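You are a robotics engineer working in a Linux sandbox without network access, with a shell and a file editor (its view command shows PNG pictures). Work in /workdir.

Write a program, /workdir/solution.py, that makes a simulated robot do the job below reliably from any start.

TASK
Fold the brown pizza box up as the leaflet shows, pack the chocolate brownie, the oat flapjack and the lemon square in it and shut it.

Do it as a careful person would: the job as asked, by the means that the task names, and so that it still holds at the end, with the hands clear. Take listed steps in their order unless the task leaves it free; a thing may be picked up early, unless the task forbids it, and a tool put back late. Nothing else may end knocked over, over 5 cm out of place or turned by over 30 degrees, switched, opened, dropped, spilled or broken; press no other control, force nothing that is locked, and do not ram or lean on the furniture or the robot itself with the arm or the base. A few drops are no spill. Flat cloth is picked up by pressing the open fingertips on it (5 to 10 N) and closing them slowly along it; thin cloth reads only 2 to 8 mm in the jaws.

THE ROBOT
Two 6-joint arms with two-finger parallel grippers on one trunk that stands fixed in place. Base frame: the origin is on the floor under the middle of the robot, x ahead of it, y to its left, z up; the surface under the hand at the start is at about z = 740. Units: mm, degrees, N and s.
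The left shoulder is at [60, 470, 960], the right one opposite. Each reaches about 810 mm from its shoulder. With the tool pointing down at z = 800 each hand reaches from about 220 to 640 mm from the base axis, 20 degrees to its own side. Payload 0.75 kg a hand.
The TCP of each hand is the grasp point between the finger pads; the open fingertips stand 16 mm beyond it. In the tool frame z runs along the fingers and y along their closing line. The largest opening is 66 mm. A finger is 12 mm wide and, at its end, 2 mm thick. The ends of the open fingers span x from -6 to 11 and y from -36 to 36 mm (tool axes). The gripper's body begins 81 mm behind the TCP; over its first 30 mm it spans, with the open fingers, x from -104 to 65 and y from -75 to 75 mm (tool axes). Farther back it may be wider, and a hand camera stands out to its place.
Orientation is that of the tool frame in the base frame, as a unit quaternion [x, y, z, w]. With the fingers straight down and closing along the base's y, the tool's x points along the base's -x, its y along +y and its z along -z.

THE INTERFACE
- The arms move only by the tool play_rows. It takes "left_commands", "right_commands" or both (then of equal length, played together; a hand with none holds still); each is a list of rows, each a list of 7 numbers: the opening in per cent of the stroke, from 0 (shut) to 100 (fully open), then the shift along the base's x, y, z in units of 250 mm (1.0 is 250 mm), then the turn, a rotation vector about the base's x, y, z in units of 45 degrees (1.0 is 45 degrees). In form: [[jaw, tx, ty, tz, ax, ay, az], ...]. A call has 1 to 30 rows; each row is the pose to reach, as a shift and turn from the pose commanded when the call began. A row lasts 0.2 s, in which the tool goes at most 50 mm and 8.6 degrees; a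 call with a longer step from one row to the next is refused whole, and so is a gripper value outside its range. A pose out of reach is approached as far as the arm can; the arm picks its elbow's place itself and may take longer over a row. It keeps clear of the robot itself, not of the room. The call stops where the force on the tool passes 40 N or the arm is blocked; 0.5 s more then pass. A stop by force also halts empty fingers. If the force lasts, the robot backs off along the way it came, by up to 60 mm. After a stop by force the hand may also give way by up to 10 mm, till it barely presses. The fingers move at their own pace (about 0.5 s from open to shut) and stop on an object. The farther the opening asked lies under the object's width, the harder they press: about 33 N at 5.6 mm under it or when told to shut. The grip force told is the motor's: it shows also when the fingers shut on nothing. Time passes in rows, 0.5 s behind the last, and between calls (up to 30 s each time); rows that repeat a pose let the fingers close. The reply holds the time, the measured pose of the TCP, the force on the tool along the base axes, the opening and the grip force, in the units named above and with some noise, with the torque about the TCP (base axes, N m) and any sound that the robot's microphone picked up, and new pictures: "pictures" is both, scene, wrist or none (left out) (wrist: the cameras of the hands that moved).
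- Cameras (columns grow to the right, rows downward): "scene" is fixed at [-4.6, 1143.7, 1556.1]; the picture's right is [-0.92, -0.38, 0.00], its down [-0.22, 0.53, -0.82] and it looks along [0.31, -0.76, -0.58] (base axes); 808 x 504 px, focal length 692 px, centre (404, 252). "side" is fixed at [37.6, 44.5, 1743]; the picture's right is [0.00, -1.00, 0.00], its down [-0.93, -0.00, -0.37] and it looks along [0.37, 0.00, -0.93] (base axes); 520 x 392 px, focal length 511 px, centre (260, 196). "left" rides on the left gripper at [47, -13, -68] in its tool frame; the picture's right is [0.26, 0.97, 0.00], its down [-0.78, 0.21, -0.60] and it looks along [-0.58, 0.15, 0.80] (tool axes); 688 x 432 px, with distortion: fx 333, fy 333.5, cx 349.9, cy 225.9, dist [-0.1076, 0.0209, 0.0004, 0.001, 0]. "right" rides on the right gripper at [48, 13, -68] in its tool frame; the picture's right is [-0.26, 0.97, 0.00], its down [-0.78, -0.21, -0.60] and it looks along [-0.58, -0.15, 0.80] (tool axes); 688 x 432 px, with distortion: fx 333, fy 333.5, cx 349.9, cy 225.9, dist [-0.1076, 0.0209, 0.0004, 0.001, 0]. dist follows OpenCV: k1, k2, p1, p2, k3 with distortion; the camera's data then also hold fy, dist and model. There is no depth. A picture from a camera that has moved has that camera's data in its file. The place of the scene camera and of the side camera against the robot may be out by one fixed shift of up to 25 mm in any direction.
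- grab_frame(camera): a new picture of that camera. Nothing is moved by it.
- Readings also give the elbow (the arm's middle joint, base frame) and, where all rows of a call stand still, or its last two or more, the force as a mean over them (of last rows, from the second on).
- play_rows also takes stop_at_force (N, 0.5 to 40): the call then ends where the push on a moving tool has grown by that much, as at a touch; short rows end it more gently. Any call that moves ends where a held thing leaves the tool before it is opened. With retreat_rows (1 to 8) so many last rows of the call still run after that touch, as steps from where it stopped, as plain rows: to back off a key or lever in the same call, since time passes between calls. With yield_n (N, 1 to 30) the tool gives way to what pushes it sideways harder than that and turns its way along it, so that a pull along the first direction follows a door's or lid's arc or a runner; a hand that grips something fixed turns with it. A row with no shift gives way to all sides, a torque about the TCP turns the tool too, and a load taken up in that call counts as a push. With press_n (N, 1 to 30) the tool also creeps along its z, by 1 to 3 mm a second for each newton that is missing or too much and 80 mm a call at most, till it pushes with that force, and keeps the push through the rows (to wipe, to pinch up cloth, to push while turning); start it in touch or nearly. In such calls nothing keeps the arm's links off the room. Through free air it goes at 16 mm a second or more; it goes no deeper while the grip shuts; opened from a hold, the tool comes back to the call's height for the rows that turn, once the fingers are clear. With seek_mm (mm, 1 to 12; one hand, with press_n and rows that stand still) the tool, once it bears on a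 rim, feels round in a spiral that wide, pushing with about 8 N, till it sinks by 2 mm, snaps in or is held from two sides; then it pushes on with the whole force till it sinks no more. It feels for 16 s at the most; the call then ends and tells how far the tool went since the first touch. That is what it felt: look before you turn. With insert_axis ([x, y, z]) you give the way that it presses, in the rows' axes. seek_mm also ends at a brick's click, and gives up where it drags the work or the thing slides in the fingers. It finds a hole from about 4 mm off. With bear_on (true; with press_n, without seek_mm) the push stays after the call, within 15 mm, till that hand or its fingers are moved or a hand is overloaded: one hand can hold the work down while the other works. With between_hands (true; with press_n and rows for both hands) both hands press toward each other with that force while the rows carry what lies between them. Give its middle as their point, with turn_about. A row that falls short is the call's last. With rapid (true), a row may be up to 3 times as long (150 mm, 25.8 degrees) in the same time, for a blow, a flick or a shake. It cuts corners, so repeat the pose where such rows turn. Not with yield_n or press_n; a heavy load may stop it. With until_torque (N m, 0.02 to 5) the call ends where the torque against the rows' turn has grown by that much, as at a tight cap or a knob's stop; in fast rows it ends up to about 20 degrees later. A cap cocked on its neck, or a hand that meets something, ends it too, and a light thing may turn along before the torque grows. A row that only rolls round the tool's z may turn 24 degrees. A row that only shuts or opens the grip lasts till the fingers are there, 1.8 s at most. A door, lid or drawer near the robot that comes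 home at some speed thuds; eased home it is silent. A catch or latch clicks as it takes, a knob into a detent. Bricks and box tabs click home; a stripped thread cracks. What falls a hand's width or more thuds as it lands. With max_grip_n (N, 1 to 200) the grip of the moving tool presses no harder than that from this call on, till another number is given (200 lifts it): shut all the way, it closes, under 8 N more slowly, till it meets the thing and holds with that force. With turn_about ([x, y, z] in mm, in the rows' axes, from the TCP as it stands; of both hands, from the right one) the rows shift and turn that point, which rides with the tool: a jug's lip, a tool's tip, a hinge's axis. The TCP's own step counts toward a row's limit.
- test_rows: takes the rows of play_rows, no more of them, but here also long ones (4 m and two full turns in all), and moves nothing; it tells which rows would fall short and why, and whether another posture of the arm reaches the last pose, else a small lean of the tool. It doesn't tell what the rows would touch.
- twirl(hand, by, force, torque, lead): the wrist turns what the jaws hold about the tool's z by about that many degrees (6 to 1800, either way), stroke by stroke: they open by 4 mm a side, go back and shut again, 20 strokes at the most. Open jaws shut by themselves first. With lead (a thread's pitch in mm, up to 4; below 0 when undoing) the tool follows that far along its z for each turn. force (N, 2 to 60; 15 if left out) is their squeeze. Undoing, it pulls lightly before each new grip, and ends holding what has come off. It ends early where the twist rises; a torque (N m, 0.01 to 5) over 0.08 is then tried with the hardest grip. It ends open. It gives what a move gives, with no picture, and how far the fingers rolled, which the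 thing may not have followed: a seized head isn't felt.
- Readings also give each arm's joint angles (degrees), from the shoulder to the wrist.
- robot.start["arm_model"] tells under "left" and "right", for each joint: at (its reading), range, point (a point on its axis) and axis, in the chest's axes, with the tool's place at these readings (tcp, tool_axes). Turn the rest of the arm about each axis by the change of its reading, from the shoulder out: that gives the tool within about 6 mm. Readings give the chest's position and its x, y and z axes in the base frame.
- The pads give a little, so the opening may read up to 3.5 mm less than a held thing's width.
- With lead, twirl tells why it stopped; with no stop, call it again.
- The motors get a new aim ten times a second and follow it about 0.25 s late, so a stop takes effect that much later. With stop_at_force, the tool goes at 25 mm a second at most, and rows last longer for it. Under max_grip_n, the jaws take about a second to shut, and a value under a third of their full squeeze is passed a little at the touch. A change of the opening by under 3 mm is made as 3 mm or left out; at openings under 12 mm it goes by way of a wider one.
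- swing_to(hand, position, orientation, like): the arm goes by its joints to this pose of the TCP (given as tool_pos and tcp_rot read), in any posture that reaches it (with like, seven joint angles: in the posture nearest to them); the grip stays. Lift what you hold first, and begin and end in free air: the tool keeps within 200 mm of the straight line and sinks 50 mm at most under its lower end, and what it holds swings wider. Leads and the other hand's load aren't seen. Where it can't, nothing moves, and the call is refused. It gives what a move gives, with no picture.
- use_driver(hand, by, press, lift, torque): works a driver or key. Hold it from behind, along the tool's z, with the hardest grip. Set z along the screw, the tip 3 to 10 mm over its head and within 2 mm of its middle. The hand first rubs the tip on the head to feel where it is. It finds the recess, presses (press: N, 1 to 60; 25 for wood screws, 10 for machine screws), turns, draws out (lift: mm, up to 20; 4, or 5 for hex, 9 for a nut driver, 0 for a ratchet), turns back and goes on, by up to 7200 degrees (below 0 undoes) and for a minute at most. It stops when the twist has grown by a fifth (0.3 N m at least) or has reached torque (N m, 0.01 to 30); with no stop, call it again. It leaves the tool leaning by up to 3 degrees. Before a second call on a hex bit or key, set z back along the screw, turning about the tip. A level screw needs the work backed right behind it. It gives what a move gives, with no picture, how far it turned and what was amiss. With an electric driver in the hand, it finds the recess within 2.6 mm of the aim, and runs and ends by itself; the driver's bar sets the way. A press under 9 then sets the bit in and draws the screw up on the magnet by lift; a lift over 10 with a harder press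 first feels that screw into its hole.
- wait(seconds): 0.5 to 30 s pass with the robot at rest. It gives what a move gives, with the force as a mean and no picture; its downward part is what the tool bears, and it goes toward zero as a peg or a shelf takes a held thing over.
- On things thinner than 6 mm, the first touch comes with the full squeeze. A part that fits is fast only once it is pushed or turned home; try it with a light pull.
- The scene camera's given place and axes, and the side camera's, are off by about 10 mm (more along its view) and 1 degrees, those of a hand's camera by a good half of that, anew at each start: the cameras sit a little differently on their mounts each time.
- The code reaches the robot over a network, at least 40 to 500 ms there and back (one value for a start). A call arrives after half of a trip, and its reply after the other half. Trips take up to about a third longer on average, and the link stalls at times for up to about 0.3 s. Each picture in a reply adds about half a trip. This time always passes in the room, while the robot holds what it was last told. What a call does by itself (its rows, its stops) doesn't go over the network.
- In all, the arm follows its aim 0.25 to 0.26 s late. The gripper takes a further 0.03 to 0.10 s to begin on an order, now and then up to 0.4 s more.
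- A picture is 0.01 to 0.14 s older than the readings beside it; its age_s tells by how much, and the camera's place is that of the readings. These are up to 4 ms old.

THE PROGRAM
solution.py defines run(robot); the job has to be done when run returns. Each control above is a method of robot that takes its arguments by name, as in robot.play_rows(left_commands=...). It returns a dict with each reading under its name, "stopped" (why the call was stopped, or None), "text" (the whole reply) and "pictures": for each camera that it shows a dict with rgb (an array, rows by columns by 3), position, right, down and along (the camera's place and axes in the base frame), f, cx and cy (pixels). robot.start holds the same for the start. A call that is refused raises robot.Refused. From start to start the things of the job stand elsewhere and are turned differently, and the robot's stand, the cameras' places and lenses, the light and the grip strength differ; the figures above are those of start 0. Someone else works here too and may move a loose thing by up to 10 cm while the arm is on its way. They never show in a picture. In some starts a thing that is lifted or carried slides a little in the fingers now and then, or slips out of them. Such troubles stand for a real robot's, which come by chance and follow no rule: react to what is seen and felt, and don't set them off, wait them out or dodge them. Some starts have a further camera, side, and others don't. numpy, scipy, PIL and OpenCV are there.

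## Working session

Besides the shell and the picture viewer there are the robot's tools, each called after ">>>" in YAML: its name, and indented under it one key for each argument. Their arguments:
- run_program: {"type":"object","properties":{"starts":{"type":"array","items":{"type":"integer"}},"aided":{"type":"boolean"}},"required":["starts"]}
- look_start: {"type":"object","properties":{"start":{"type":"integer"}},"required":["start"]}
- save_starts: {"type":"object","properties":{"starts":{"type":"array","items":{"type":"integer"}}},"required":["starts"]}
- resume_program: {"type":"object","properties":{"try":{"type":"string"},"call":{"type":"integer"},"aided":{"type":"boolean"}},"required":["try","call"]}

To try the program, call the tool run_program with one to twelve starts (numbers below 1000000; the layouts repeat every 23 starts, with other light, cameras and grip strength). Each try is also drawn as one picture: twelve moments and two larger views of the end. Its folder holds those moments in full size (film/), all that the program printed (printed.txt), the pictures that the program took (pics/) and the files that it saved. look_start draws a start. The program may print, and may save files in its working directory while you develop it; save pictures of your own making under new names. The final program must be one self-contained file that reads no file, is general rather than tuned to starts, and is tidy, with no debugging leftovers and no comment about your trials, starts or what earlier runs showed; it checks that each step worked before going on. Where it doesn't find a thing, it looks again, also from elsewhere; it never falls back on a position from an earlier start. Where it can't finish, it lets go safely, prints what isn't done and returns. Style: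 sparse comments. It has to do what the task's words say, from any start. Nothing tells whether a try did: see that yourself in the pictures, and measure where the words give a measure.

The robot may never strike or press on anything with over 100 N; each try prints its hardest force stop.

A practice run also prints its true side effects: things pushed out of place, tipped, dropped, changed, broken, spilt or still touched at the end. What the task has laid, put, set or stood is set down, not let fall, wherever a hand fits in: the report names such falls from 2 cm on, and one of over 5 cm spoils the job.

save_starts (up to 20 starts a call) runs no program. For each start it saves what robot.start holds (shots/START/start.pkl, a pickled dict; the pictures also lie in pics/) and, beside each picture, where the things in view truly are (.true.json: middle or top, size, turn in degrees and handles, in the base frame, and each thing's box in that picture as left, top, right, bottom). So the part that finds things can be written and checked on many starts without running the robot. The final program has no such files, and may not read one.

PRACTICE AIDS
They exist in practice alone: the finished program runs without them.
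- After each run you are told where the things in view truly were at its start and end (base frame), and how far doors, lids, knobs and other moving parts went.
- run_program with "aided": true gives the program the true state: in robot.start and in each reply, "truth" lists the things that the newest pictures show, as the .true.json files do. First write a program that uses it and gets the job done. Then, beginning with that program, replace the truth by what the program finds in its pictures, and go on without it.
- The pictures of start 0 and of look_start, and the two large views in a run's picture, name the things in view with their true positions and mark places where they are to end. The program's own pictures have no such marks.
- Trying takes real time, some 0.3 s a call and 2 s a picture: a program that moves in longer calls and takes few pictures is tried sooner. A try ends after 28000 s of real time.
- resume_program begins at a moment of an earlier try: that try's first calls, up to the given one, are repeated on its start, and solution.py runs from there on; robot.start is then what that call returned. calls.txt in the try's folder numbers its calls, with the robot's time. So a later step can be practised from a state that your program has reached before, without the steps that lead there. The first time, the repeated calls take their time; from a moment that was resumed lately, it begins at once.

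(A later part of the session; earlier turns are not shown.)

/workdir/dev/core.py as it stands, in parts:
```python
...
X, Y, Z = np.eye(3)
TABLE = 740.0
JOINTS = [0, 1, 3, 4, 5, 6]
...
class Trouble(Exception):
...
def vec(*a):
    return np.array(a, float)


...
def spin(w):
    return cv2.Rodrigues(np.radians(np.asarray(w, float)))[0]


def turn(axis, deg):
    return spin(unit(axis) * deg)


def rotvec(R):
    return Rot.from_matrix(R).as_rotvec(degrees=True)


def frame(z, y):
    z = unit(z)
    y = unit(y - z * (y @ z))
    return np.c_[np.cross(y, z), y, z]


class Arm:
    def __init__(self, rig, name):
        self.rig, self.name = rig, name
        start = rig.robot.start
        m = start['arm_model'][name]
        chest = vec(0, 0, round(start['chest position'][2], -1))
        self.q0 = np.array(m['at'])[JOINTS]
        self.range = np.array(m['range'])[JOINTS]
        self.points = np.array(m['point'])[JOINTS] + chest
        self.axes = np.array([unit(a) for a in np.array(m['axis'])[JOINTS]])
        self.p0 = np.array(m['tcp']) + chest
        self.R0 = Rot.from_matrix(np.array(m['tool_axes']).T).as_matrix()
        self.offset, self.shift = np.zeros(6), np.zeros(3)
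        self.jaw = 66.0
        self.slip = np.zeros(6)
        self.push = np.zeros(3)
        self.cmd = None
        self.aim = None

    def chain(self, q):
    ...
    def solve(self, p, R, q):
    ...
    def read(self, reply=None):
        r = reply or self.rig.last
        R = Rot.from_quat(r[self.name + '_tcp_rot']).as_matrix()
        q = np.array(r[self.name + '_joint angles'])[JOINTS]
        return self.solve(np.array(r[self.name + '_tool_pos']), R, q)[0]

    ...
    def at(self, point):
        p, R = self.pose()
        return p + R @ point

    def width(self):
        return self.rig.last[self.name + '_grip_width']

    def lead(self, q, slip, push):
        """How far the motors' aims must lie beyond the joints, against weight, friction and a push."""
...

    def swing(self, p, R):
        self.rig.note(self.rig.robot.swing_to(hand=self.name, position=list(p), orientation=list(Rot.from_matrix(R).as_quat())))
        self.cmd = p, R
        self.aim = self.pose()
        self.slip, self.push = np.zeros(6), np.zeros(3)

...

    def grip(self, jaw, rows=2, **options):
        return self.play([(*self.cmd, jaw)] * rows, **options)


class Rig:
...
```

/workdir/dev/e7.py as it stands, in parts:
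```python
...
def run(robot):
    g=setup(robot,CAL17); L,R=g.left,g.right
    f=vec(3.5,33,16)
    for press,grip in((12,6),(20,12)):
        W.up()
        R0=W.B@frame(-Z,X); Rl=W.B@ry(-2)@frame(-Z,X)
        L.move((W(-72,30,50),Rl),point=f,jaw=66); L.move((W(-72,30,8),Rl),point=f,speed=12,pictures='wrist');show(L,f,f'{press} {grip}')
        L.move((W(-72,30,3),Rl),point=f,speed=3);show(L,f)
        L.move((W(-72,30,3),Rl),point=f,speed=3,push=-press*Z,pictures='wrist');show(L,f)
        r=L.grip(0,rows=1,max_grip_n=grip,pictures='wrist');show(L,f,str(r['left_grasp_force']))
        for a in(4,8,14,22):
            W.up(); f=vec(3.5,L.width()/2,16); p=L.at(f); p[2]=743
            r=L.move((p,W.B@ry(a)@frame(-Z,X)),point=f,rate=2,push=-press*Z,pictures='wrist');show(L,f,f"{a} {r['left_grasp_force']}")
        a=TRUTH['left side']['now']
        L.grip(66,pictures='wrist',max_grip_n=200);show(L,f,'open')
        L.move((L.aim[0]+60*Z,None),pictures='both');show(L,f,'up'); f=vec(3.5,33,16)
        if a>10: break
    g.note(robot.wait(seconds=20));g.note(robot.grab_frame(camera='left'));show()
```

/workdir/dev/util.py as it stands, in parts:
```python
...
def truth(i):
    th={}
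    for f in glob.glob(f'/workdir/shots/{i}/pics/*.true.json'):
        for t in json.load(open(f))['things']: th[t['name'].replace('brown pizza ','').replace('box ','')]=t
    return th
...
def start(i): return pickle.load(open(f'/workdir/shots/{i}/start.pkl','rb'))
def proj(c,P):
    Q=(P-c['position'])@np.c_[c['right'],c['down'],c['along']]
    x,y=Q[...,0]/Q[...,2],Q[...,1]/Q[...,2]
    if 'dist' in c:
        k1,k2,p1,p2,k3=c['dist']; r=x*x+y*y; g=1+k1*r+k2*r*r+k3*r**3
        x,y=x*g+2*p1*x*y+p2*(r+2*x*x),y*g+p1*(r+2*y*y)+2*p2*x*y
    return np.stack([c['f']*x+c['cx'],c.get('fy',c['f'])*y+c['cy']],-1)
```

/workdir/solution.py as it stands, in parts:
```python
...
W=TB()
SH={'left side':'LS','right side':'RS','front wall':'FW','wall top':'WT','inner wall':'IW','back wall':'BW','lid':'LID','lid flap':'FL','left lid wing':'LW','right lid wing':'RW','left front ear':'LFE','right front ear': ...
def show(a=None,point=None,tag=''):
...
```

>>> run_program:
  starts: [17]
  aided: true

```text
start 17: the program ran to its end; ended at 68 s after 26 calls; force stops 0; side effects: none; picture: runs/010_start17/film.png
truly, at the start (base frame, mm): brown pizza box middle [465.0, 60.0, 741.0], turned -6.0 degrees; chocolate brownie middle [407.0, -283.0, 758.0], turned -52.0 degrees; brown pizza box inside top [465.0, 62.0, 743.0], turned -6.0 degrees; oat flapjack middle [476.0, -241.0, 757.0], turned -62.0 degrees; lemon square middle [544.0, -199.0, 757.0], turned -55.0 degrees; brown pizza box left side middle [357.0, 70.0, 741.0], turned to 0.0 degrees (shut 90.0, open 0.0); white serving board middle [476.0, -241.0, 744.0], turned -58.0 degrees; brown pizza box inner wall middle [449.0, -107.0, 741.0], turned to 0.0 degrees (shut 90.0, open 0.0);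 brown pizza box left back ear middle [368.0, 183.0, 741.0], turned to 0.0 degrees (shut 90.0, open 0.0); brown pizza box wall top middle [451.0, -80.0, 741.0], turned to -0.0 degrees (shut 90.0, open 0.0); brown pizza box left front ear middle [346.0, -44.0, 741.0], turned to -0.0 degrees (shut 90.0, open 0.0); brown pizza box front wall middle [454.0, -53.0, 741.0], turned to -0.0 degrees (shut 90.0, open 0.0); brown pizza box back wall middle [476.0, 173.0, 741.0], turned to -0.0 degrees (shut 90.0, open 0.0); brown pizza box left lid wing middle [389.0, 293.0, 741.0], turned to 0.0 degrees (shut 90.0, open 0.0); brown pizza box right front ear middle [561.0, -65.0, 741.0], turned to -0.0 degrees (shut 90.0, open 0.0); brown pizza box lid middle [486.0, 280.0, 741.0], turned to 0.0 degrees (shut 90.0, open 0.0)
truly, at the end (base frame, mm): brown pizza box middle [475.0, 58.0, 742.0], turned -6.0 degrees; chocolate brownie middle [407.0, -283.0, 758.0], turned -52.0 degrees; brown pizza box inside top [475.0, 60.0, 743.0], turned -6.0 degrees; oat flapjack middle [476.0, -241.0, 757.0], turned -62.0 degrees; lemon square middle [544.0, -200.0, 757.0], turned -55.0 degrees; brown pizza box left side middle [367.0, 69.0, 745.0], turned to 9.0 degrees (shut 90.0, open 0.0); brown pizza box left back ear middle [379.0, 181.0, 745.0], turned to 0.1 degrees (shut 90.0, open 0.0); brown pizza box back wall middle [486.0, 171.0, 742.0], turned to -0.0 degrees (shut 90.0, open 0.0); brown pizza box left front ear middle [356.0, -45.0, 745.0], turned to 0.3 degrees (shut 90.0, open 0.0); brown pizza box front wall middle [463.0, -55.0, 742.0], turned to 0.1 degrees (shut 90.0, open 0.0); brown pizza box wall top middle [460.0, -82.0, 742.0], turned to -0.0 degrees (shut 90.0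, open 0.0); brown pizza box left lid wing middle [400.0, 291.0, 742.0], turned to 0.0 degrees (shut 90.0, open 0.0); brown pizza box right side middle [582.0, 47.0, 742.0], turned to 0.0 degrees (shut 90.0, open 0.0); brown pizza box lid middle [497.0, 278.0, 741.0], turned to 0.0 degrees (shut 90.0, open 0.0); brown pizza box inner wall middle [457.0, -109.0, 742.0], turned to -0.0 degrees (shut 90.0, open 0.0); brown pizza box right back ear middle [594.0, 159.0, 742.0], turned to 0.0 degrees (shut 90.0, open 0.0)
truly, parts that move: brown pizza box left side turns from 90 (shut) to 0 (open) degrees: 0 at the start, 0 to 30 on the way, 9 at the end; brown pizza box inner wall turns from 90 (shut) to 0 (open) degrees: 0 at the start, 0 to 0 on the way, -0 at the end; brown pizza box left back ear turns from 90 (shut) to 0 (open) degrees: 0 at the start, 0 to 0.1 on the way, 0.1 at the end; brown pizza box wall top turns from 90 (shut) to 0 (open) degrees: -0 at the start, -0 to -0 on the way, -0 at the end; brown pizza box left front ear turns from 90 (shut) to 0 (open) degrees: -0 at the start, -0 to 0.3 on the way, 0.3 at the end; brown pizza box front wall turns from 90 (shut) to 0 (open) degrees: -0 at the start, -0 to 0.1 on the way, 0.1 at the end; brown pizza box back wall turns from 90 (shut) to 0 (open) degrees: -0 at the start, -0 to -0 on the way, -0 at the end; brown pizza box left lid wing turns from 90 (shut) to 0 (open) degrees: 0 at the start, 0 to 0 on the way, 0 at the end
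12 6 l [-71.6  29.7   7.2] F[ 1.3 -1.3  3. ] w66.0 box [465.0, 60.0, 741.0] -6.0 t0 
 l [-71.7  30.    3.2] F[ 1.2 -1.8  6.9] w66.0 box [465.0, 60.0, 741.0] -6.0 t0 
 l [-71.6  29.9   3.1] F[-0.8  0.8 16.6] w66.0 box [465.0, 60.0, 741.0] -6.0 t0 
6.6 l [-69.4  30.1   3. ] F[-1.7  1.9 16.4] w59.7 box [464.0, 60.0, 741.0] -6.0 t0 
4 5.2 l [-71.3  30.4   3.2] F[-8.7  8.9 17.3] w59.4 box [464.0, 60.0, 741.0] -6.0 t0 LS=7.8
8 4.8 l [-71.3  30.3   3.5] F[-9.8  8.2 20.6] w59.1 box [464.0, 60.0, 741.0] -6.0 t0 LS=12.6
14 0.3 l [-66.6  31.5   1.4] F[ 3.  -1.6 11.4] w39.3 box [460.0, 61.0, 741.0] -6.0 t0 
22 0.0 l [-68.1  32.6  -0.2] F[-4.5  3.8 11.4] w17.8 box [455.0, 63.0, 741.0] -6.0 t0 
open l [-72.2  26.7   8.6] F[-11.5   7.    9.9] w65.0 box [470.0, 56.0, 741.0] -6.0 t0 
up l [-72.1  32.9  58.5] F[-0.6 -1.1 -4.4] w66.0 box [469.0, 58.0, 741.0] -6.0 t0 
20 12 l [-71.8  30.6   6.8] F[ 1.7 -0.8  2.4] w66.0 box [469.0, 58.0, 741.0] -6.0 t0 
 l [-71.5  30.8   3.1] F[-0.8  0.9 10.3] w65.7 box [469.0, 58.0, 741.0] -6.0 t0 
 l [-71.4  30.7   3. ] F[-5.4  4.9 26.2] w66.0 box [469.0, 58.0, 741.0] -6.0 t0 
10.1 l [-68.7  30.7   3.1] F[-1.3  2.9 25.8] w59.1 box [469.0, 58.0, 741.0] -6.0 t0 
4 9.6 l [-71.8  30.6   2.9] F[-9.7  8.2 24.8] w58.7 box [469.0, 58.0, 741.0] -6.0 t0 LS=8.1
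8 9.5 l [-71.9  30.5   3.3] F[-9.   9.1 24.5] w58.4 box [469.0, 58.0, 741.0] -6.0 t0 LS=13.1
14 9.7 l [-71.8  30.7   3.4] F[-10.4   9.   25.8] w57.8 box [469.0, 58.0, 741.0] -6.0 t0 LS=20.2
22 9.8 l [-71.3  30.5   3.5] F[-10.7   8.4  23.9] w56.8 box [469.0, 58.0, 741.0] -6.0 t0 LS=30.0
open l [-72.5  29.1   5.5] F[-0.4 -0.3  3. ] w65.3 box [476.0, 56.0, 741.0] -6.0 t0 LS=9.0
up l [-70.5  32.   61. ] F[ 3.1 -3.5 -4.2] w66.0 box [475.0, 58.0, 742.0] -6.0 t0 LS=9.0
 box [475.0, 58.0, 742.0] -6.0 t0 LS=9.0
```

```bash
cd /workdir; cat dev/util.py; cat > dev/top.py <<'E'
import sys; sys.path.insert(0,'/workdir/dev')
from util import *
import cv2
ims=[]
for i in range(23):
    s=start(i); c=s['pictures']['side']
    xs=np.arange(900,100,-3.2); ys=np.arange(700,-450,-3.2)
    P=np.stack([*np.meshgrid(xs,ys,indexing='ij'),np.full((len(xs),len(ys)),740.)],-1)
    d=P-np.array(c['position']); z=d@c['along']
    u=d@c['right']/z*c['f']+c['cx']; v=d@c['down']/z*c['f']+c['cy']
    im=cv2.remap(c['rgb'][...,::-1].copy(),u.astype('f4'),v.astype('f4'),cv2.INTER_LINEAR)
    px=lambda x,y:(int((700-y)/3.2),int((900-x)/3.2))
    for r in(600,740): cv2.circle(im,px(60,-470),int(r/3.2),(0,0,255),1)
    cv2.circle(im,px(60,470),int(600/3.2),(0,255,0),1)
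    cv2.putText(im,str(i),(3,16),0,.6,(0,255,255),2); ims.append(im)
ims.append(ims[0]*0)
cv2.imwrite('/workdir/tmp/top.png',np.vstack([np.hstack(ims[i:i+4]) for i in range(0,24,4)]))
E
python3 dev/top.py
```

```text
import json,glob,numpy as np,pickle,cv2
np.set_printoptions(suppress=True,precision=2,linewidth=200)
def truth(i):
    th={}
    for f in glob.glob(f'/workdir/shots/{i}/pics/*.true.json'):
        for t in json.load(open(f))['things']: th[t['name'].replace('brown pizza ','').replace('box ','')]=t
    return th
LOC={'left back ear':(-108.2,112.5),'left front ear':(-108.2,-115),'right back ear':(108.2,112.5),'right front ear':(108.2,-115),'box':(0,0),'left side':(-108.2,0),'right side':(108.2,0),'back wall':(0,113.2),'front wall':(0,-113.2),'inner wall':(0,-167.6),'lid':(0,221.2),'wall top':(0,-140.7)}
def boxpose(th):
    A=np.array([LOC[n] for n in LOC if n in th]);B=np.array([th[n]['centre'][:2] for n in LOC if n in th])
    a=A-A.mean(0);b=B-B.mean(0)
    yaw=np.arctan2((a[:,0]*b[:,1]-a[:,1]*b[:,0]).sum(),(a*b).sum())
    R=np.array([[np.cos(yaw),-np.sin(yaw)],[np.sin(yaw),np.cos(yaw)]])
    return np.r_[B.mean(0)-R@A.mean(0),yaw]
def start(i): return pickle.load(open(f'/workdir/shots/{i}/start.pkl','rb'))
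def proj(c,P):
    Q=(P-c['position'])@np.c_[c['right'],c['down'],c['along']]
    x,y=Q[...,0]/Q[...,2],Q[...,1]/Q[...,2]
    if 'dist' in c:
        k1,k2,p1,p2,k3=c['dist']; r=x*x+y*y; g=1+k1*r+k2*r*r+k3*r**3
        x,y=x*g+2*p1*x*y+p2*(r+2*x*x),y*g+p1*(r+2*y*y)+2*p2*x*y
    return np.stack([c['f']*x+c['cx'],c.get('fy',c['f'])*y+c['cy']],-1)
```

View /workdir/tmp/top.png

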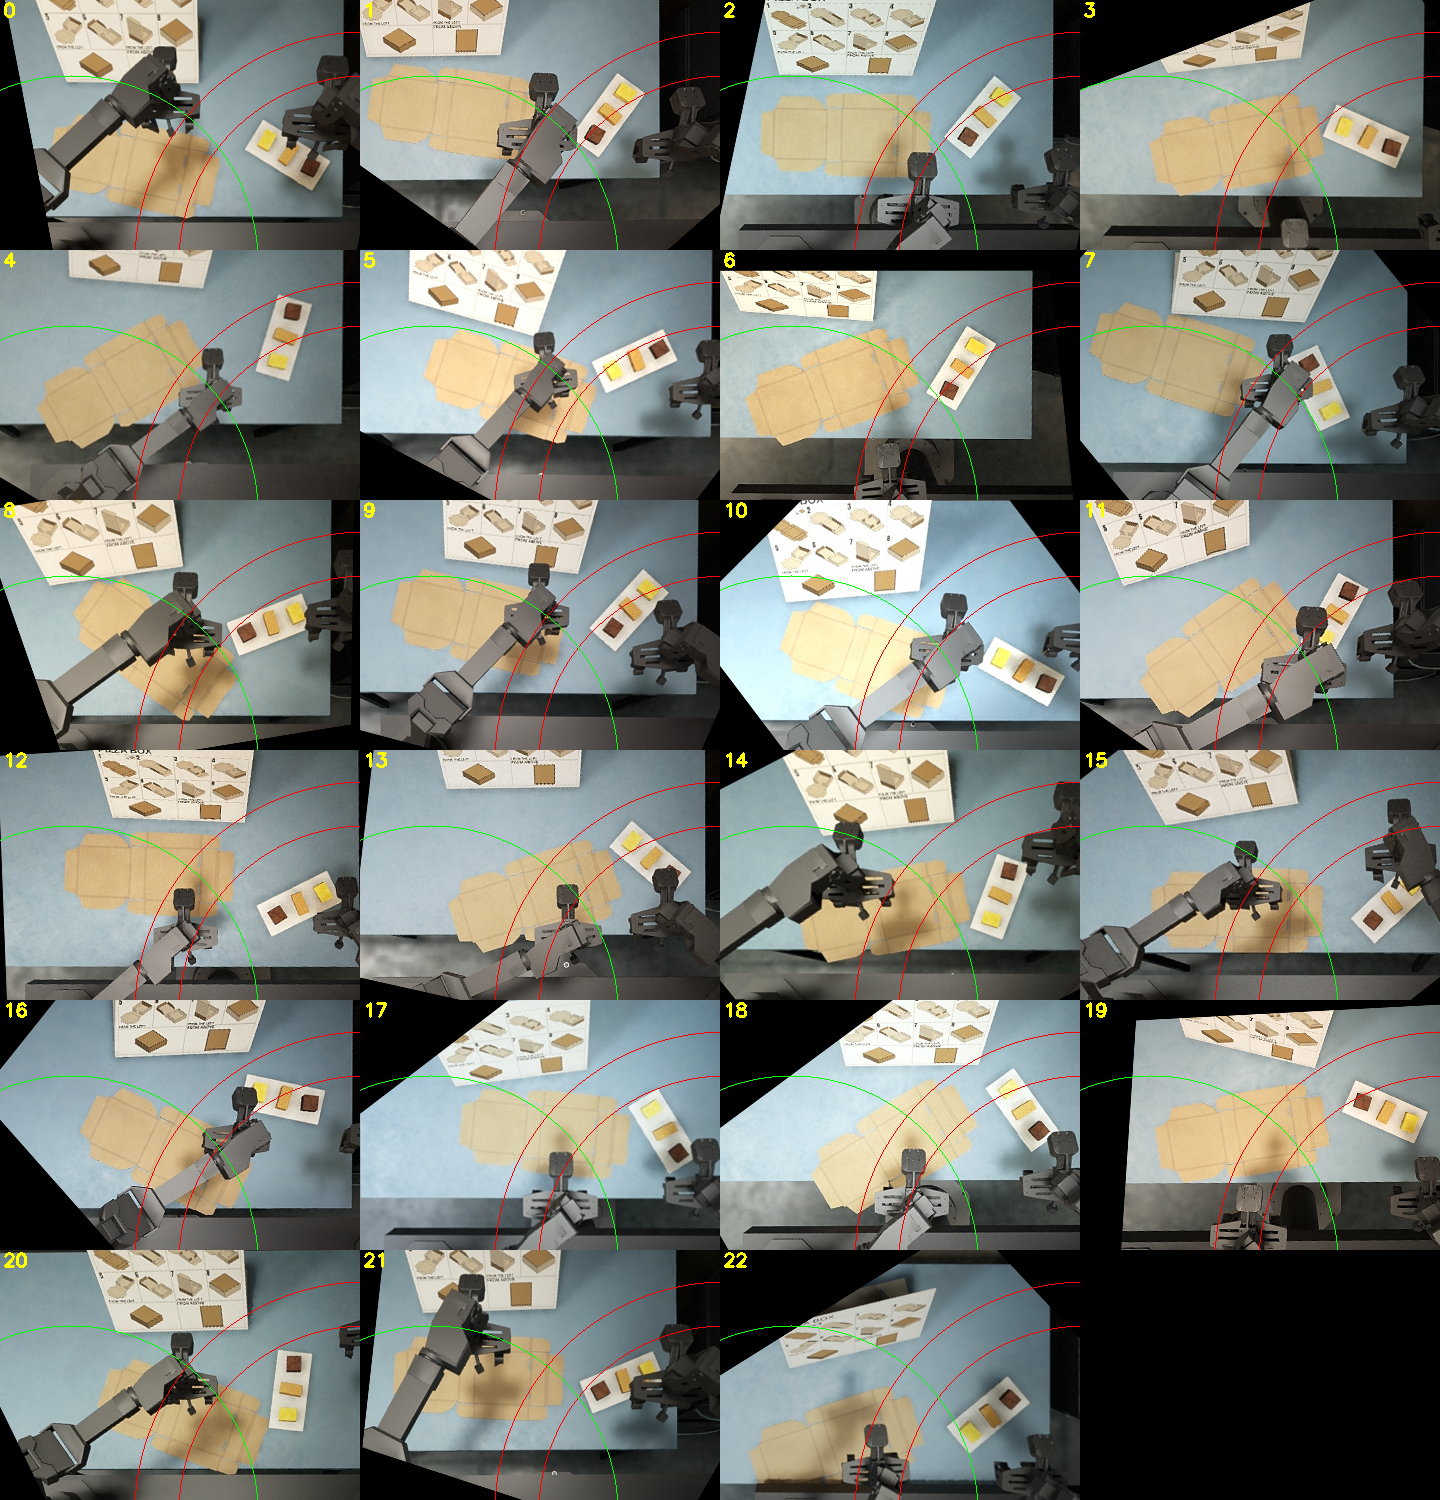

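```bash
cd /workdir/dev; python3 - <<'E'
from util import *
s=start(17)
m=s['arm_model']['left']
for k,v in m.items(): print(k,v)
print([k for k in s]); print(truth(17)['leaflet'] if 'leaflet' in truth(17) else [k for k in truth(17)])
E
sed -n 1,200p an3.py; cat pnp0.py
```

```text
at [53.41, 23.38, 0.0, 64.87, 0.16, 92.79, 53.08]
range [[-175.0, 175.0], [-104.0, 70.0], [0.0, 0.0], [2.0, 178.0], [-175.0, 175.0], [-105.0, 126.0], [-175.0, 175.0]]
point [[60.0, 470.0, -48.0], [60.0, 470.0, 0.0], [60.0, 470.0, 0.0], [163.6, 330.5, 251.7], [282.7, 170.0, 257.8], [342.3, 89.7, 260.9], [340.9, 91.1, 156.2]]
axis [[0.0, 0.0, -1.0], [0.8029, 0.5961, 0.0], [0.0, 0.0, 0.0], [0.8029, 0.5961, 0.0], [-0.5958, 0.8025, -0.0305], [0.803, 0.596, -0.0028], [0.0131, -0.0129, 0.9998]]
slides [False, False, False, False, False, False, False]
tcp [339.8, 92.3, 61.2]
tool_axes [[-0.9999, 0.005, 0.0124], [0.0052, 0.9999, 0.0129], [-0.0123, 0.0129, -0.9998]]
['stopped', 'text', 't', 'left_tool_pos', 'left_tcp_rot', 'left_force', 'left_wrist_torque', 'left_grip_width', 'left_grasp_force', 'left_joint angles', 'left_elbow', 'right_tool_pos', 'right_tcp_rot', 'right_force', 'right_wrist_torque', 'right_grip_width', 'right_grasp_force', 'right_joint angles', 'right_elbow', 'chest position', 'chest axes', 'pictures', 'arm_model']
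['box', 'chocolate brownie', 'inside', 'oat flapjack', 'lemon square', 'left side', 'white serving board', 'inner wall', 'left back ear', 'wall top', 'left front ear', 'front wall', 'back wall', 'left lid wing', 'right front ear', 'lid']
from kin import *
from scipy.optimize import least_squares
np.set_printoptions(precision=2)
D=pickle.load(open('/workdir/tmp/pnp.pkl','rb'))
for (st,h),V in D.items():
    K=Kin(V[0]['m'],np.array([0,0,960.]))
    for v in V:
        r=v['r'];q=np.array(r[h+'_joint angles'])[J6];_,_,J,P=K.fk(q)
        p=np.array(r[h+'_tool_pos']);R=Rot.from_quat(r[h+'_tcp_rot']).as_matrix()
        Jc=np.r_[np.cross(J[3:].T,v['cp']-P).T*np.pi/180,J[3:]]
        M=np.zeros((6,6));M[:3,:3]=R;M[3:,3:]=R
        ms=[(.8,(P[1]+P[2])/2,1),(.55,(P[2]+P[4])/2,2),(.9,p-R@[15,0,125],5)]
        g=np.array([sum(-m*9.81e-3*np.cross(J[3:,j],c-P[j])[2] for m,c,k in ms if k>=j) for j in range(6)])
        qc,_=K.ik(r['cmd'][1],r['cmd'][2],q)
        v.update(y=np.r_[v['p']-v['cp'],np.degrees(rotvec(v['R']@v['cR'].T))],Jc=Jc,M=M,g=g,dq=qc-q,J=J)
        C=np.linalg.inv(v['H'])*.5**2+np.diag([.5]*3+[.08]*3)**2;v['W']=np.linalg.cholesky(np.linalg.inv(C)).T
        S=np.eye(6);d=p-v['cp'];S[:3,3:]=np.cross(np.eye(3),d).T*np.pi/180;v['S']=S
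    for name in('off','off+g','off+g+sg'):
        def A(v):
            a=[v['Jc'],v['M'],np.eye(6)[:,:3]]
            if 'g' in name:a.append((v['Jc']*v['g'])[:,1:])
            if 'sg' in name:a.append((v['Jc']*np.tanh(v['g']/np.array([1,.3,.3,.05,.05,.02])))[:,3:])
            return np.hstack(a)
        As=[A(v) for v in V];n=As[0].shape[1];pri=np.r_[[1/1.5]*6,[1/4]*3,[1/.6]*3,[2]*3,[.3]*(n-15)]
        s=least_squares(lambda x:np.r_[np.concatenate([v['W']@(v['y']-a@x) for v,a in zip(V,As)]),pri*x],np.zeros(n),loss='cauchy',f_scale=2);x=s.x
        E=np.array([v['S']@(v['y']-a@x) for v,a in zip(V,As)])
        print(st,h,len(V),name,'cost %.0f'%s.cost,'med',np.median(abs(E),0),'\n     ',x[:6],x[6:12],x[12:15],x[15:]) if name!='off' else print(st,h,name,'cost %.0f'%s.cost,np.median(abs(E),0))
from kin import *
from util import proj,truth,boxpose
from scipy.ndimage import map_coordinates
import sys
HALF=[(0,-190.8),(30,-190.8),(30,-193.7),(62,-193.7),(62,-190.8),(78,-190.8),(81,-144),(81,-137),(84.3,-137),(84.3,-89),(87,-86),(87,-145.5),(120,-145.5),(130,-127.5),(130,-85.7),(132,-85.7),(132,85.7),(130,85.7),(130,119.5),(120.3,140),(87,140),(87,86),(84,89),(84,137),(80,137),(80,141),(93,147.4),(106.2,160.8),(114.2,175),(119.2,185.5),(119.2,282),(80,297),(80,305),(74.3,305),(63,344),(0,344)]
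def samples(half,step=5):
    P=[];N=[];I=[]
    for sg in(1,-1):
        for i,(a,b) in enumerate(zip(half,half[1:])):
            a=np.array(a,float);b=np.array(b,float);l=np.linalg.norm(b-a)
            if l<9: continue
            t=(b-a)/l
            for u in np.linspace(3,l-3,max(2,int(l/step))):
                p=a+t*u;P.append([sg*p[0],p[1],3]);N.append([sg*t[1],-t[0],0]);I.append((i,u/l))
    return np.array(P),np.array(N),np.array(I)
def setcam(c,p,R): return dict(c,position=p,right=R[:,0],down=R[:,1],along=R[:,2])
def camR(c): return Rot.from_matrix(np.c_[c['right'],c['down'],c['along']]).as_matrix()
def fit(c,P,N,ranges=(45,45,30,20,12,8,5,3,3,3)):
    im=c['rgb'].astype(np.float32);H,W=im.shape[:2]
    f=im[...,0]-im[...,2]
    dark=cv2.dilate(cv2.erode((cv2.blur(im.max(2),(3,3))<75).astype(np.uint8),np.ones((5,5))),np.ones((13,13)))
    p=np.array(c['position']);R=camR(c);p0=p.copy();R0=R.copy()
    for rg in ranges:
        g=cv2.GaussianBlur(f,(0,0),max(.8,rg/15))
        k=setcam(c,p,R);uv=proj(k,P);T=np.cross([0,0,1],N);t=proj(k,P+T)-uv;n=np.c_[t[:,1],-t[:,0]];n/=np.linalg.norm(n,axis=1)[:,None]
        n*=np.sign(((proj(k,P+N)-uv)*n).sum(1))[:,None]
        Q=(P-p)@R
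        ok=(uv[:,0]>4)&(uv[:,0]<W-4)&(uv[:,1]>4)&(uv[:,1]<H-4)&(Q[:,2]>20)&(np.hypot(Q[:,0],Q[:,1])<1.6*Q[:,2])
        s=np.arange(-rg-1,rg+1.1,.5);X=uv[:,None]+s[None,:,None]*n[:,None]-.5
        v=map_coordinates(g,[X[...,1],X[...,0]],order=1,mode='nearest');dk=map_coordinates(dark,[X[...,1],X[...,0]],order=0,cval=1)
        d=(v[:,:-4]-v[:,4:])*(1-dk[:,2:-2]);j=d.argmax(1);a=np.arange(len(j));jj=np.clip(j,1,d.shape[1]-2)
        den=d[a,jj-1]-2*d[a,jj]+d[a,jj+1];off=s[2:-2][jj]+.25*(d[a,jj-1]-d[a,jj+1])/np.minimum(den,-1e-3)
        ok&=(d[a,j]>25/max(1,rg/12))&(j==jj)
        if ok.sum()<20: return None
        J=[]
        for e in np.eye(3): J.append(((proj(setcam(c,p+e*.1,R),P)-uv)*n).sum(1)*10)
        for e in np.eye(3): J.append(((proj(setcam(c,p,turn(e,.1)@R),P)-uv)*n).sum(1)*10)
        J=np.array(J).T[ok];r=off[ok];x=np.zeros(6);pri=np.diag([1/10]*3+[1/4]*3)*max(.3,rg/3);x0=np.r_[p-p0,np.degrees(rotvec(R@R0.T))]
        for it in range(8):
            w=1/(1+((r-J@x)/max(.5,rg/(1+it)/1.5))**2)
            Hs=J.T@(J*w[:,None])+pri@pri
            x=np.linalg.solve(Hs,J.T@(w*r)-pri@pri@x0)
        p=p+x[:3];R=Rot.from_rotvec(x[3:],degrees=True).as_matrix()@R
    e=r-J@x
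    return dict(p=p,R=R,n=int((abs(e)<1).sum()),rms=np.median(abs(e)),H=Hs,ok=ok,e=e,uv=uv,scale=((proj(k,P+N)-uv)*n).sum(1)[ok])
if __name__=='__main__':
    P,N,I=samples(HALF);out={};acc=[]
    for st in(17,13,15):
        L=pickle.load(open(f'/workdir/runs/006_start{st}/log.pkl','rb'))
        x,y,a=boxpose(truth(st));B=turn([0,0,1],np.degrees(a));Pw=P@B.T+[x,y,740];Nw=N@B.T
        for r in L[1:148]:
            for h,c in r.get('pictures',{}).items():
                f=fit(c,Pw,Nw)
                if f is None or f['n']<50 or f['rms']>.6: print(st,h,'fail',f and (f['n'],f['rms']));continue
                Rt=Rot.from_quat(r[h+'_tcp_rot']).as_matrix();R0=camR(c);dR=f['R']@R0.T
                tcp=f['p']+dR@(r[h+'_tool_pos']-c['position'])
                if st==17: print(st,h,f['n'],round(f['rms'],2),'dtcp',tcp-r[h+'_tool_pos'],'drot',np.degrees(rotvec(dR)),'tool',np.degrees(rotvec(dR))@Rt)
                out.setdefault((st,h),[]).append(dict(p=f['p'],R=f['R'],H=f['H'],r={k:v for k,v in r.items() if k not in('pictures','truth')},cp=c['position'],cR=R0,m=L[0]['arm_model'][h]))
                acc.append(np.c_[I[f['ok']],f['e']/f['scale']])
    pickle.dump(out,open('/workdir/tmp/pnp.pkl','wb'));acc=np.vstack(acc)
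    np.set_printoptions(precision=2)
    for i in np.unique(acc[:,0]):
        a=acc[acc[:,0]==i];print(HALF[int(i)],HALF[int(i)+1],len(a),np.array([np.median(a[a[:,1]<.4,2]),np.median(a[a[:,1]>.6,2])]))
```

```bash
cd /workdir/dev
python3 - <<'E'
s=open('core.py').read()
a=s.index("    def swing(self"); b=s.index("    def grip(self")
s=s[:a]+'''    def sync(self):
        """Makes the commanded pose a known one."""
        p, R, _, _ = self.chain(self.read())
        p = p + 8 * Z
        self.rig.note(self.rig.robot.swing_to(hand=self.name, position=list(p), orientation=list(Rot.from_matrix(R).as_quat())))
        self.cmd, self.q = (p, R), self.read() + self.offset
        self.slip, self.push = np.zeros(6), np.zeros(3)

    def aim(self, point=ORIGIN):
        p, R, _, _ = self.chain(self.q)
        return p + self.shift + R @ point, R

    def posture(self, p, R):
        """The joints for a pose, with the elbow up and the wrist not flipped; None if there are none."""
        p = p - self.shift
        d = p - 200 * R[:, 2] - self.points[1]
        if np.linalg.norm(d) > 603:
            return None
        q = vec(-np.degrees(np.arctan2(d[1], d[0])), 20, 70, 0, 70, 0)
        S = self.chain(q)[1].T @ R
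        q[5] = (np.degrees(np.arctan2(S[0, 1] - S[1, 0], S[0, 0] + S[1, 1])) + 180) % 360 - 180
        q, miss = self.solve(p, R, q)
        return q if miss < 0.5 and q[4] > 0 else None

    def ease(self, poses):
        """The least room, in degrees, that the joints have along these poses; below 0 if the arm can't follow."""
        q = self.posture(*poses[0])
        if q is None:
            return -1
        room = 90
        for p, R in poses:
            q1, miss = self.solve(p - self.shift, R, q)
            if miss > 0.5 or np.abs(q1 - q).max() > 70:
                return -1
            q = q1
            room = min(room, *(q - self.range[:, 0] - 3), *(self.range[:, 1] - q - 3), 2 * q[4] - 16)
        return room

    def go(self, p, R, point=ORIGIN, jaw=None, **options):
        """Goes by the joints, through free air."""
        q = self.posture(p - R @ point, R)
        if q is None:
            raise Trouble(f'the {self.name} hand cannot reach {p.round()}')
        n = int(np.abs((q - self.q) / (4, 4, 5, 7, 6, 7.5)).max()) + 2
        steps = [(self.q + (q - self.q) * t, ORIGIN, self.jaw if jaw is None else jaw) for t in np.arange(1, n + 1) / n]
        return self.follow(steps, **options)

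    def move(self, *goals, speed=35.0, rate=7.0, point=ORIGIN, push=ORIGIN, jaw=None, rest=0, **options):
        """Takes a point of the tool along true poses (p, R[, push[, jaw]]); speed and rate count per row."""
        (p, R), f, q = self.aim(point), self.push, self.q
        jaw = self.jaw if jaw is None else jaw
        steps = []
        for goal in goals:
            p1, R1 = goal[0], R if goal[1] is None else goal[1]
            f1 = goal[2] if len(goal) > 2 else push
            j0, jaw = jaw, goal[3] if len(goal) > 3 else jaw
            w = rotvec(R1 @ R.T)
            n = int(np.ceil(max(1e-3, np.linalg.norm(p1 - p) / speed, np.linalg.norm(w) / rate, np.linalg.norm(f1 - f) / 3)))
            for t in np.arange(1, n + 1) / n:
                Rt = spin(w * t) @ R
                q, miss = self.solve(p + (p1 - p) * t - Rt @ point - self.shift, Rt, q)
                if miss > 2:
                    raise Trouble(f'the {self.name} hand cannot reach {p1.round()}')
                steps.append((q, f + (f1 - f) * t, j0 + (jaw - j0) * t))
            p, R, f = p1, R1, f1
        return self.follow(steps + steps[-1:] * rest, **options)

    def follow(self, steps, **options):
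        poses = []
        for q, self.push, jaw in steps:
            self.slip = np.clip(self.slip + (q - self.q) / 0.15, -1, 1)
            self.q = q
            poses.append((*self.chain(q - self.offset + self.lead(q, self.slip, self.push))[:2], jaw))
        return self.play(poses, **options)

    def play(self, poses, pictures='none', **options):
        p, R = self.cmd
        rows = []
        for p1, R1, jaw in poses:
            w = rotvec(R1 @ R.T)
            n = int(np.ceil(max(1e-3, np.linalg.norm(p1 - p) / 49, np.linalg.norm(w) / 8.4)))
            rows += [(p + (p1 - p) * k / n, spin(w * k / n) @ R, jaw) for k in range(1, n + 1)]
            p, R = p1, R1
        for i in range(0, len(rows), 30):
            p, R = self.cmd
            part = rows[i:i + 30]
            commands = [[float(np.clip(j / 0.66, 0, 100)), *((a - p) / 250), *(rotvec(B @ R.T) / 45)] for a, B, j in part]
            reply = self.rig.note(self.rig.robot.play_rows(
                **{self.name + '_commands': commands}, pictures=pictures if i + 30 >= len(rows) else 'none', **options))
            self.cmd, self.jaw = part[-1][:2], part[-1][2]
            short = [v for k, v in reply.items() if 'out of reach' in k]
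            if reply['stopped'] or short:
                self.cmd, self.q, self.push = self.chain(self.read())[:2], self.read() + self.offset, ORIGIN
                raise Trouble(f'the {self.name} hand was stopped: {reply["stopped"] or short[0]}')
        return reply

'''+s[b:]
s=s.replace("        self.cmd = None\n        self.aim = None\n","        self.cmd = self.q = None\n").replace("TABLE = 740.0","ORIGIN = np.zeros(3)\nTABLE = 740.0")
open('core.py','w').write(s)
E
cat > box.py <<'E'


# The blank: each panel's parent, a point of its crease, its outward direction and its outline, all as it lies flat.
def blank():
    def both(half):
        return half + [(-x, y) for x, y in half[::-1]]

    parts = {
        'base': (None, (0, 0), (0, 0), both([(84, -89), (84, 89)])),
        'front': ('base', (0, -89), (0, -1), both([(84.3, -137), (84.3, -89)])),
        'top': ('front', (0, -137), (0, -1), both([(81, -144), (81, -137)])),
        'inner': ('top', (0, -144), (0, -1), both([(30, -190.8), (30, -193.7), (62, -193.7), (62, -190.8), (78, -190.8), (81, -144)])),
        'back': ('base', (0, 89), (0, 1), both([(84, 89), (84, 137)])),
        'lid': ('back', (0, 137), (0, 1), both([(80, 137), (80, 305)])),
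        'flap': ('lid', (0, 305), (0, 1), both([(74.3, 305), (63, 344)])),
    }
    for name, s in (('left', -1), ('right', 1)):
        for part, parent, hinge, out, line in (
                (' side', 'base', (84, 0), (1, 0), [(84, -85.7), (132, -85.7), (132, 85.7), (84, 85.7)]),
                (' front ear', name + ' side', (108, -85.7), (0, -1), [(87, -145.5), (120, -145.5), (130, -127.5), (130, -85.7), (87, -85.7)]),
                (' back ear', name + ' side', (108, 85.7), (0, 1), [(87, 85.7), (130, 85.7), (130, 119.5), (120.3, 140), (87, 140)]),
                (' wing', 'lid', (80, 221), (1, 0), [(80, 141), (93, 147.4), (106.2, 160.8), (114.2, 175), (119.2, 185.5), (119.2, 282), (80, 297)])):
            parts[name + part] = parent, (s * hinge[0], hinge[1]), (s * out[0], out[1]), [(s * x, y) for x, y in line[::s]]
    return {name: (parent, vec(*hinge, CARD / 2), vec(*out, 0), np.array(line, float)) for name, (parent, hinge, out, line) in parts.items()}


CARD = 3.0
PANELS = blank()


class Box:
    def __init__(self, x, y, yaw):
        self.x, self.y, self.yaw = x, y, yaw
        self.angle = dict.fromkeys(PANELS, 0.0)

    @property
    def R(self):
        return turn(Z, self.yaw)

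    def __call__(self, *p):
        return vec(self.x, self.y, TABLE) + self.R @ vec(*p)

    def local(self, p):
        return (p - self(0, 0, 0)) @ self.R

    def frames(self):
        out = {'base': (self.R, self(0, 0, 0))}
        for name, (parent, hinge, way, _) in PANELS.items():
            if parent:
                R, t = out[parent]
                Q = turn(np.cross(way, Z), self.angle[name])
                out[name] = R @ Q, t + R @ (hinge - Q @ hinge)
        return out
E
cat > dbg.py <<'E'
import pickle
np.set_printoptions(suppress=True, precision=1, linewidth=200)
LOG=[]; TRUTH={}
NAMES={'left side':'left side','right side':'right side','front wall':'front','wall top':'top','inner wall':'inner','back wall':'back','lid':'lid','lid flap':'flap','left lid wing':'left wing','right lid wing':'right wing','left front ear':'left front ear','right front ear':'right front ear','left back ear':'left back ear','right back ear':'right back ear'}
SH={'left side':'LS','right side':'RS','front':'FW','top':'WT','inner':'IW','back':'BW','lid':'LID','flap':'FL','left wing':'LW','right wing':'RW','left front ear':'LFE','right front ear':'RFE','left back ear':'LBE','right back ear':'RBE'}
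TB=Box(0,0,0); SEEN=set()
_note=Rig.note
def note(s,r):
    LOG.append(dict(r,cmds={a.name:a.cmd for a in(s.left,s.right)}))
    if r.get('truth'): SEEN.clear()
    for x in r.get('truth') or []:
        n=x['name'].replace('brown pizza ','').replace('box ',''); TRUTH[n]=x
        if n in NAMES: TB.angle[NAMES[n]]=x['now']; SEEN.add(NAMES[n])
        if n=='box': TB.x,TB.y,TB.yaw=*x['centre'][:2],x['yaw']
    for k in r:
        if 'sound' in k or 'heard' in k: print('!!',k,r[k])
    return _note(s,r)
Rig.note=note
def rx(a): return turn(X,a)
def ry(a): return turn(Y,a)
def rz(a): return turn(Z,a)
DOWN=np.diag([-1.,1,-1])
PREV={}
def show(a=None,point=ORIGIN,tag='',full=False):
    s=tag
    if a is not None: s+=f" {a.name[0]}{TB.local(a.at(point)).round().astype(int)} F{(TB.R.T@np.array(a.rig.last[a.name+'_force'])).round().astype(int)} w{a.width():.0f}/{a.rig.last[a.name+'_grasp_force']:.0f}"
    b=f" box {TB.x:.0f},{TB.y:.0f},{TB.yaw:.0f}"+(f" z{TRUTH['box']['centre'][2]-741.5:.0f} t{TRUTH['box']['tilt']}" if TRUTH['box']['tilt'] or TRUTH['box']['centre'][2]>743 else '')
    if b!=PREV.get('b') or full: s+=b
    PREV['b']=b
    for n in SH:
        if abs(TB.angle[n]-PREV.get(n,0))>.9 or full and abs(TB.angle[n])>.9: s+=f" {SH[n]}={TB.angle[n]:.0f}"; PREV[n]=TB.angle[n]
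    print(s)
def setup(robot,cal=None):
    g=Rig(robot); g.note(robot.start)
    if cal:
        for a,c in zip((g.left,g.right),cal): a.offset=np.array(c[:6]);a.shift=np.array(c[6:])
    for a in(g.left,g.right): a.jaw=min(66,a.width()); a.sync()
    return g
def peek(g,tag=''):
    g.note(g.robot.grab_frame(camera='scene'));g.note(g.robot.grab_frame(camera='side')); show(tag=tag,full=True)
CAL17=([-0.3,-0.24,0.16,1.22,0.89,-0.61,3.6,0,-0.6],[0.05,-0.01,-0.06,-0.14,0.63,-0.83,1.7,-0.4,0.4])
def guard(f):
    def run(robot):
        try: f(robot)
        except Trouble as e: print('TROUBLE',e)
        finally: pickle.dump(LOG,open('log.pkl','wb'))
    return run
E
cat > e8.py <<'E'
TIP=vec(3.5,0,16)
def heel(jaw,side): return vec(3.5,side*(jaw/2+2),16)
def fold(arm,box,name,along,length,peak,d1,d2,press=18):
    parent,hinge,out,_=PANELS[name]
    inward=-box.R@out; axis=np.cross(Z,inward)
    def spot(d): return box(*(hinge+along*abs(np.cross(out,Z))-out*(d+2)+1.5*Z))
    def tilt(a,side): return turn(axis,a)@frame(-Z,side*inward)
    side=max((1,-1),key=lambda s:arm.ease([(spot(d1)-tilt(a,s)@heel(60,s),tilt(a,s)) for a in range(0,50,9)]))
    print(name,side,[arm.ease([(spot(d1)-tilt(a,s)@heel(60,s),tilt(a,s)) for a in range(0,50,9)]) for s in(1,-1)])
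    h=heel(66,side); F=-press*Z
    arm.go(spot(d1)+70*Z,tilt(-2,side),point=h,jaw=66,pictures='wrist')
    arm.move((spot(d1)+12*Z,None),point=h,speed=15)
    arm.move((spot(d1),None),(spot(d1),None,F),point=h,speed=4);show(arm,h)
    arm.grip(0,rows=1,max_grip_n=13,pictures='wrist');w=arm.width();h=heel(w,side);p=arm.at(h);p[2]=743;show(arm,h)
    for a in(20,45):
        h=heel(arm.width()-3,side)
        arm.move((p,tilt(a,side)),point=h,rate=2.5,push=F,pictures='wrist');show(arm,h,str(a))
    arm.move((p,None,-2*Z),point=h,pictures='wrist');show(arm,h,'ease')
    w=arm.width()
    arm.move((p+6*Z,tilt(20,side),ORIGIN,w),point=h,rate=5,jaw=w,pictures='wrist');show(arm,h,'back')
    h=heel(66,side)
    arm.move((spot(d2)+8*Z,tilt(0,side)),point=h,jaw=66,pictures='wrist');show(arm,h,'open')
    arm.move((spot(d2),None),(spot(d2),None,F),point=h,speed=4);p=spot(d2)
    w0=d2+length*np.cos(np.radians(box.angle[name]))+2; a1=peak-90; w1=d2*np.cos(np.radians(a1))-2
    for k in range(3):
        goals=[]
        for t in np.linspace(k/3,(k+1)/3,4):
            w=w0+(w1-w0)*t; R=tilt(a1*min(1,1.5*t),side); goals.append((p-R@heel(w,side),R,F,w))
        arm.move(*goals[k>0:],pictures='wrist');show(arm,heel(arm.width(),side),f'close {w:.0f}')
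    h=heel(w1,side)
    arm.move((p+3*Z,None),point=h)
    arm.move((p+6*Z-(w1/2+d2/2)*inward*0,tilt(0,side),ORIGIN,66),(p+80*Z,None),point=h,pictures='wrist');show(arm,h,'done')
@guard
def run(robot):
    g=setup(robot,CAL17); L,R=g.left,g.right
    fold(L,TB,'left side',30,48,112,12,20); peek(g)
    g.note(robot.wait(seconds=30)); peek(g)
    fold(L,TB,'left wing',10,39,128,20,20); peek(g)
    fold(L,TB,'flap',0,39,128,20,20); peek(g)
    fold(L,TB,'right wing',10,39,128,20,20); peek(g)
E
cat core.py box.py dbg.py e8.py > ../solution.py
```

```text
(no output)
```

>>> run_program:
  starts: [17]
  aided: true

```text
start 17: the program ran to its end; ended at 18 s after 7 calls; force stops 0; side effects: bake box is still touched; bake box left side is still touched; picture: runs/011_start17/film.png
truly, at the start (base frame, mm): brown pizza box middle [465.0, 60.0, 741.0], turned -6.0 degrees; chocolate brownie middle [407.0, -283.0, 758.0], turned -52.0 degrees; brown pizza box inside top [465.0, 62.0, 743.0], turned -6.0 degrees; oat flapjack middle [476.0, -241.0, 757.0], turned -62.0 degrees; lemon square middle [544.0, -199.0, 757.0], turned -55.0 degrees; brown pizza box left side middle [357.0, 70.0, 741.0], turned to 0.0 degrees (shut 90.0, open 0.0); white serving board middle [476.0, -241.0, 744.0], turned -58.0 degrees; brown pizza box inner wall middle [449.0, -107.0, 741.0], turned to 0.0 degrees (shut 90.0, open 0.0); brown pizza box left back ear middle [368.0, 183.0, 741.0], turned to 0.0 degrees (shut 90.0, open 0.0); brown pizza box wall top middle [451.0, -80.0, 741.0], turned to -0.0 degrees (shut 90.0, open 0.0); brown pizza box left front ear middle [346.0, -44.0, 741.0], turned to -0.0 degrees (shut 90.0, open 0.0); brown pizza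 box front wall middle [454.0, -53.0, 741.0], turned to -0.0 degrees (shut 90.0, open 0.0); brown pizza box back wall middle [476.0, 173.0, 741.0], turned to -0.0 degrees (shut 90.0, open 0.0); brown pizza box left lid wing middle [389.0, 293.0, 741.0], turned to 0.0 degrees (shut 90.0, open 0.0); brown pizza box right front ear middle [561.0, -65.0, 741.0], turned to -0.0 degrees (shut 90.0, open 0.0); brown pizza box lid middle [486.0, 280.0, 741.0], turned to 0.0 degrees (shut 90.0, open 0.0)
truly, at the end (base frame, mm): brown pizza box middle [464.0, 60.0, 741.0], turned -6.0 degrees; chocolate brownie middle [407.0, -283.0, 758.0], turned -52.0 degrees; brown pizza box inside top [465.0, 62.0, 743.0], turned -6.0 degrees; oat flapjack middle [476.0, -241.0, 757.0], turned -62.0 degrees; lemon square middle [544.0, -199.0, 757.0], turned -55.0 degrees; brown pizza box left side middle [360.0, 70.0, 753.0], turned to 28.3 degrees (shut 90.0, open 0.0); brown pizza box left back ear middle [371.0, 182.0, 753.0], turned to 0.0 degrees (shut 90.0, open 0.0); brown pizza box back wall middle [476.0, 173.0, 742.0], turned to 0.0 degrees (shut 90.0, open 0.0); brown pizza box left front ear middle [348.0, -44.0, 753.0], turned to 0.0 degrees (shut 90.0, open 0.0); brown pizza box front wall middle [453.0, -53.0, 742.0], turned to 0.0 degrees (shut 90.0, open 0.0); brown pizza box wall top middle [451.0, -80.0, 742.0], turned to -0.0 degrees (shut 90.0, open 0.0); brown pizza box left lid wing middle [389.0, 293.0, 742.0], turned to 0.0 degrees (shut 90.0, open 0.0); brown pizza box right side middle [572.0, 49.0, 742.0], turned to 0.0 degrees (shut 90.0, open 0.0); brown pizza box lid middle [486.0, 280.0, 742.0], turned to -0.0 degrees (shut 90.0, open 0.0); brown pizza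 box right back ear middle [583.0, 162.0, 742.0], turned to 0.0 degrees (shut 90.0, open 0.0); brown pizza box inner wall middle [448.0, -107.0, 742.0], turned to -0.0 degrees (shut 90.0, open 0.0)
truly, parts that move: brown pizza box left side turns from 90 (shut) to 0 (open) degrees: 0 at the start, 0 to 28.3 on the way, 28.3 at the end; brown pizza box inner wall turns from 90 (shut) to 0 (open) degrees: 0 at the start, 0 to 0 on the way, -0 at the end; brown pizza box left back ear turns from 90 (shut) to 0 (open) degrees: 0 at the start, 0 to 0 on the way, 0 at the end; brown pizza box wall top turns from 90 (shut) to 0 (open) degrees: -0 at the start, -0 to -0 on the way, -0 at the end; brown pizza box left front ear turns from 90 (shut) to 0 (open) degrees: -0 at the start, -0 to -0 on the way, 0 at the end; brown pizza box front wall turns from 90 (shut) to 0 (open) degrees: -0 at the start, -0 to -0 on the way, 0 at the end; brown pizza box back wall turns from 90 (shut) to 0 (open) degrees: -0 at the start, -0 to -0 on the way, 0 at the end; brown pizza box left lid wing turns from 90 (shut) to 0 (open) degrees: 0 at the start, 0 to 0 on the way, 0 at the end
left side 1 [-1, -1]
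 l[-69  30   3] F[-5  3 25] w66/0 box 465,60,-6
 l[-69  30   3] F[-1  0 25] w60/12 box 464,60,-6
20 l[-70  30   3] F[-11   7  25] w58/12 LS=28
TROUBLE the left hand cannot reach [398.  98. 743.]
```

```bash
cd /workdir/dev
cat > off.py <<'E'
import pickle,types
exec(open('/workdir/dev/core.py').read()); exec(open('/workdir/dev/box.py').read())
np.set_printoptions(suppress=True,precision=1,linewidth=200)
def rig(i=17): return Rig(types.SimpleNamespace(start=pickle.load(open(f'/workdir/shots/{i}/start.pkl','rb'))))
E
cat > k1.py <<'E'
exec(open('/workdir/dev/off.py').read())
L=rig().left
def heel(jaw,side): return vec(3.5,side*(jaw/2+2),16)
print('rows: radius from shoulder; columns: direction of the lean from radial-out 0..180; max tilt')
for r in range(250,650,50):
    p=vec(60+r,470,743); row=[]
    for az in range(0,181,15):
        inward=turn(Z,az)@X; axis=np.cross(Z,inward); best=-1
        for s in(1,-1):
            poses=[]
            for a in range(0,61,5):
                R=turn(axis,a)@frame(-Z,s*inward); poses.append((p-R@heel(58,s),R))
                if L.ease(poses)<0: break
                best=max(best,a)
        row.append(best)
    print(r,row)
E
time python3 k1.py
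```

```text
rows: radius from shoulder; columns: direction of the lean from radial-out 0..180; max tilt
250 [60, 60, 60, 60, 60, 60, 60, 60, 60, 60, 60, 10, 10]
300 [60, 60, 60, 60, 60, 60, 60, 60, 60, 60, 60, 15, 15]
350 [60, 60, 60, 60, 60, 60, 60, 60, 60, 60, 60, 60, 20]
400 [55, 55, 60, 60, 60, 60, 60, 60, 60, 60, 60, 60, 20]
450 [40, 45, 45, 50, 60, 60, 60, 60, 60, 60, 60, 60, 25]
500 [30, 30, 35, 35, 45, 55, 60, 60, 60, 60, 60, 60, 30]
550 [15, 15, 20, 20, 25, 35, 50, 60, 60, 60, 60, 60, 35]
600 [5, 5, 5, 5, 5, 0, -1, -1, -1, -1, -1, -1, -1]
real	0m8.317s
user	0m8.314s
sys	0m0.055s
```

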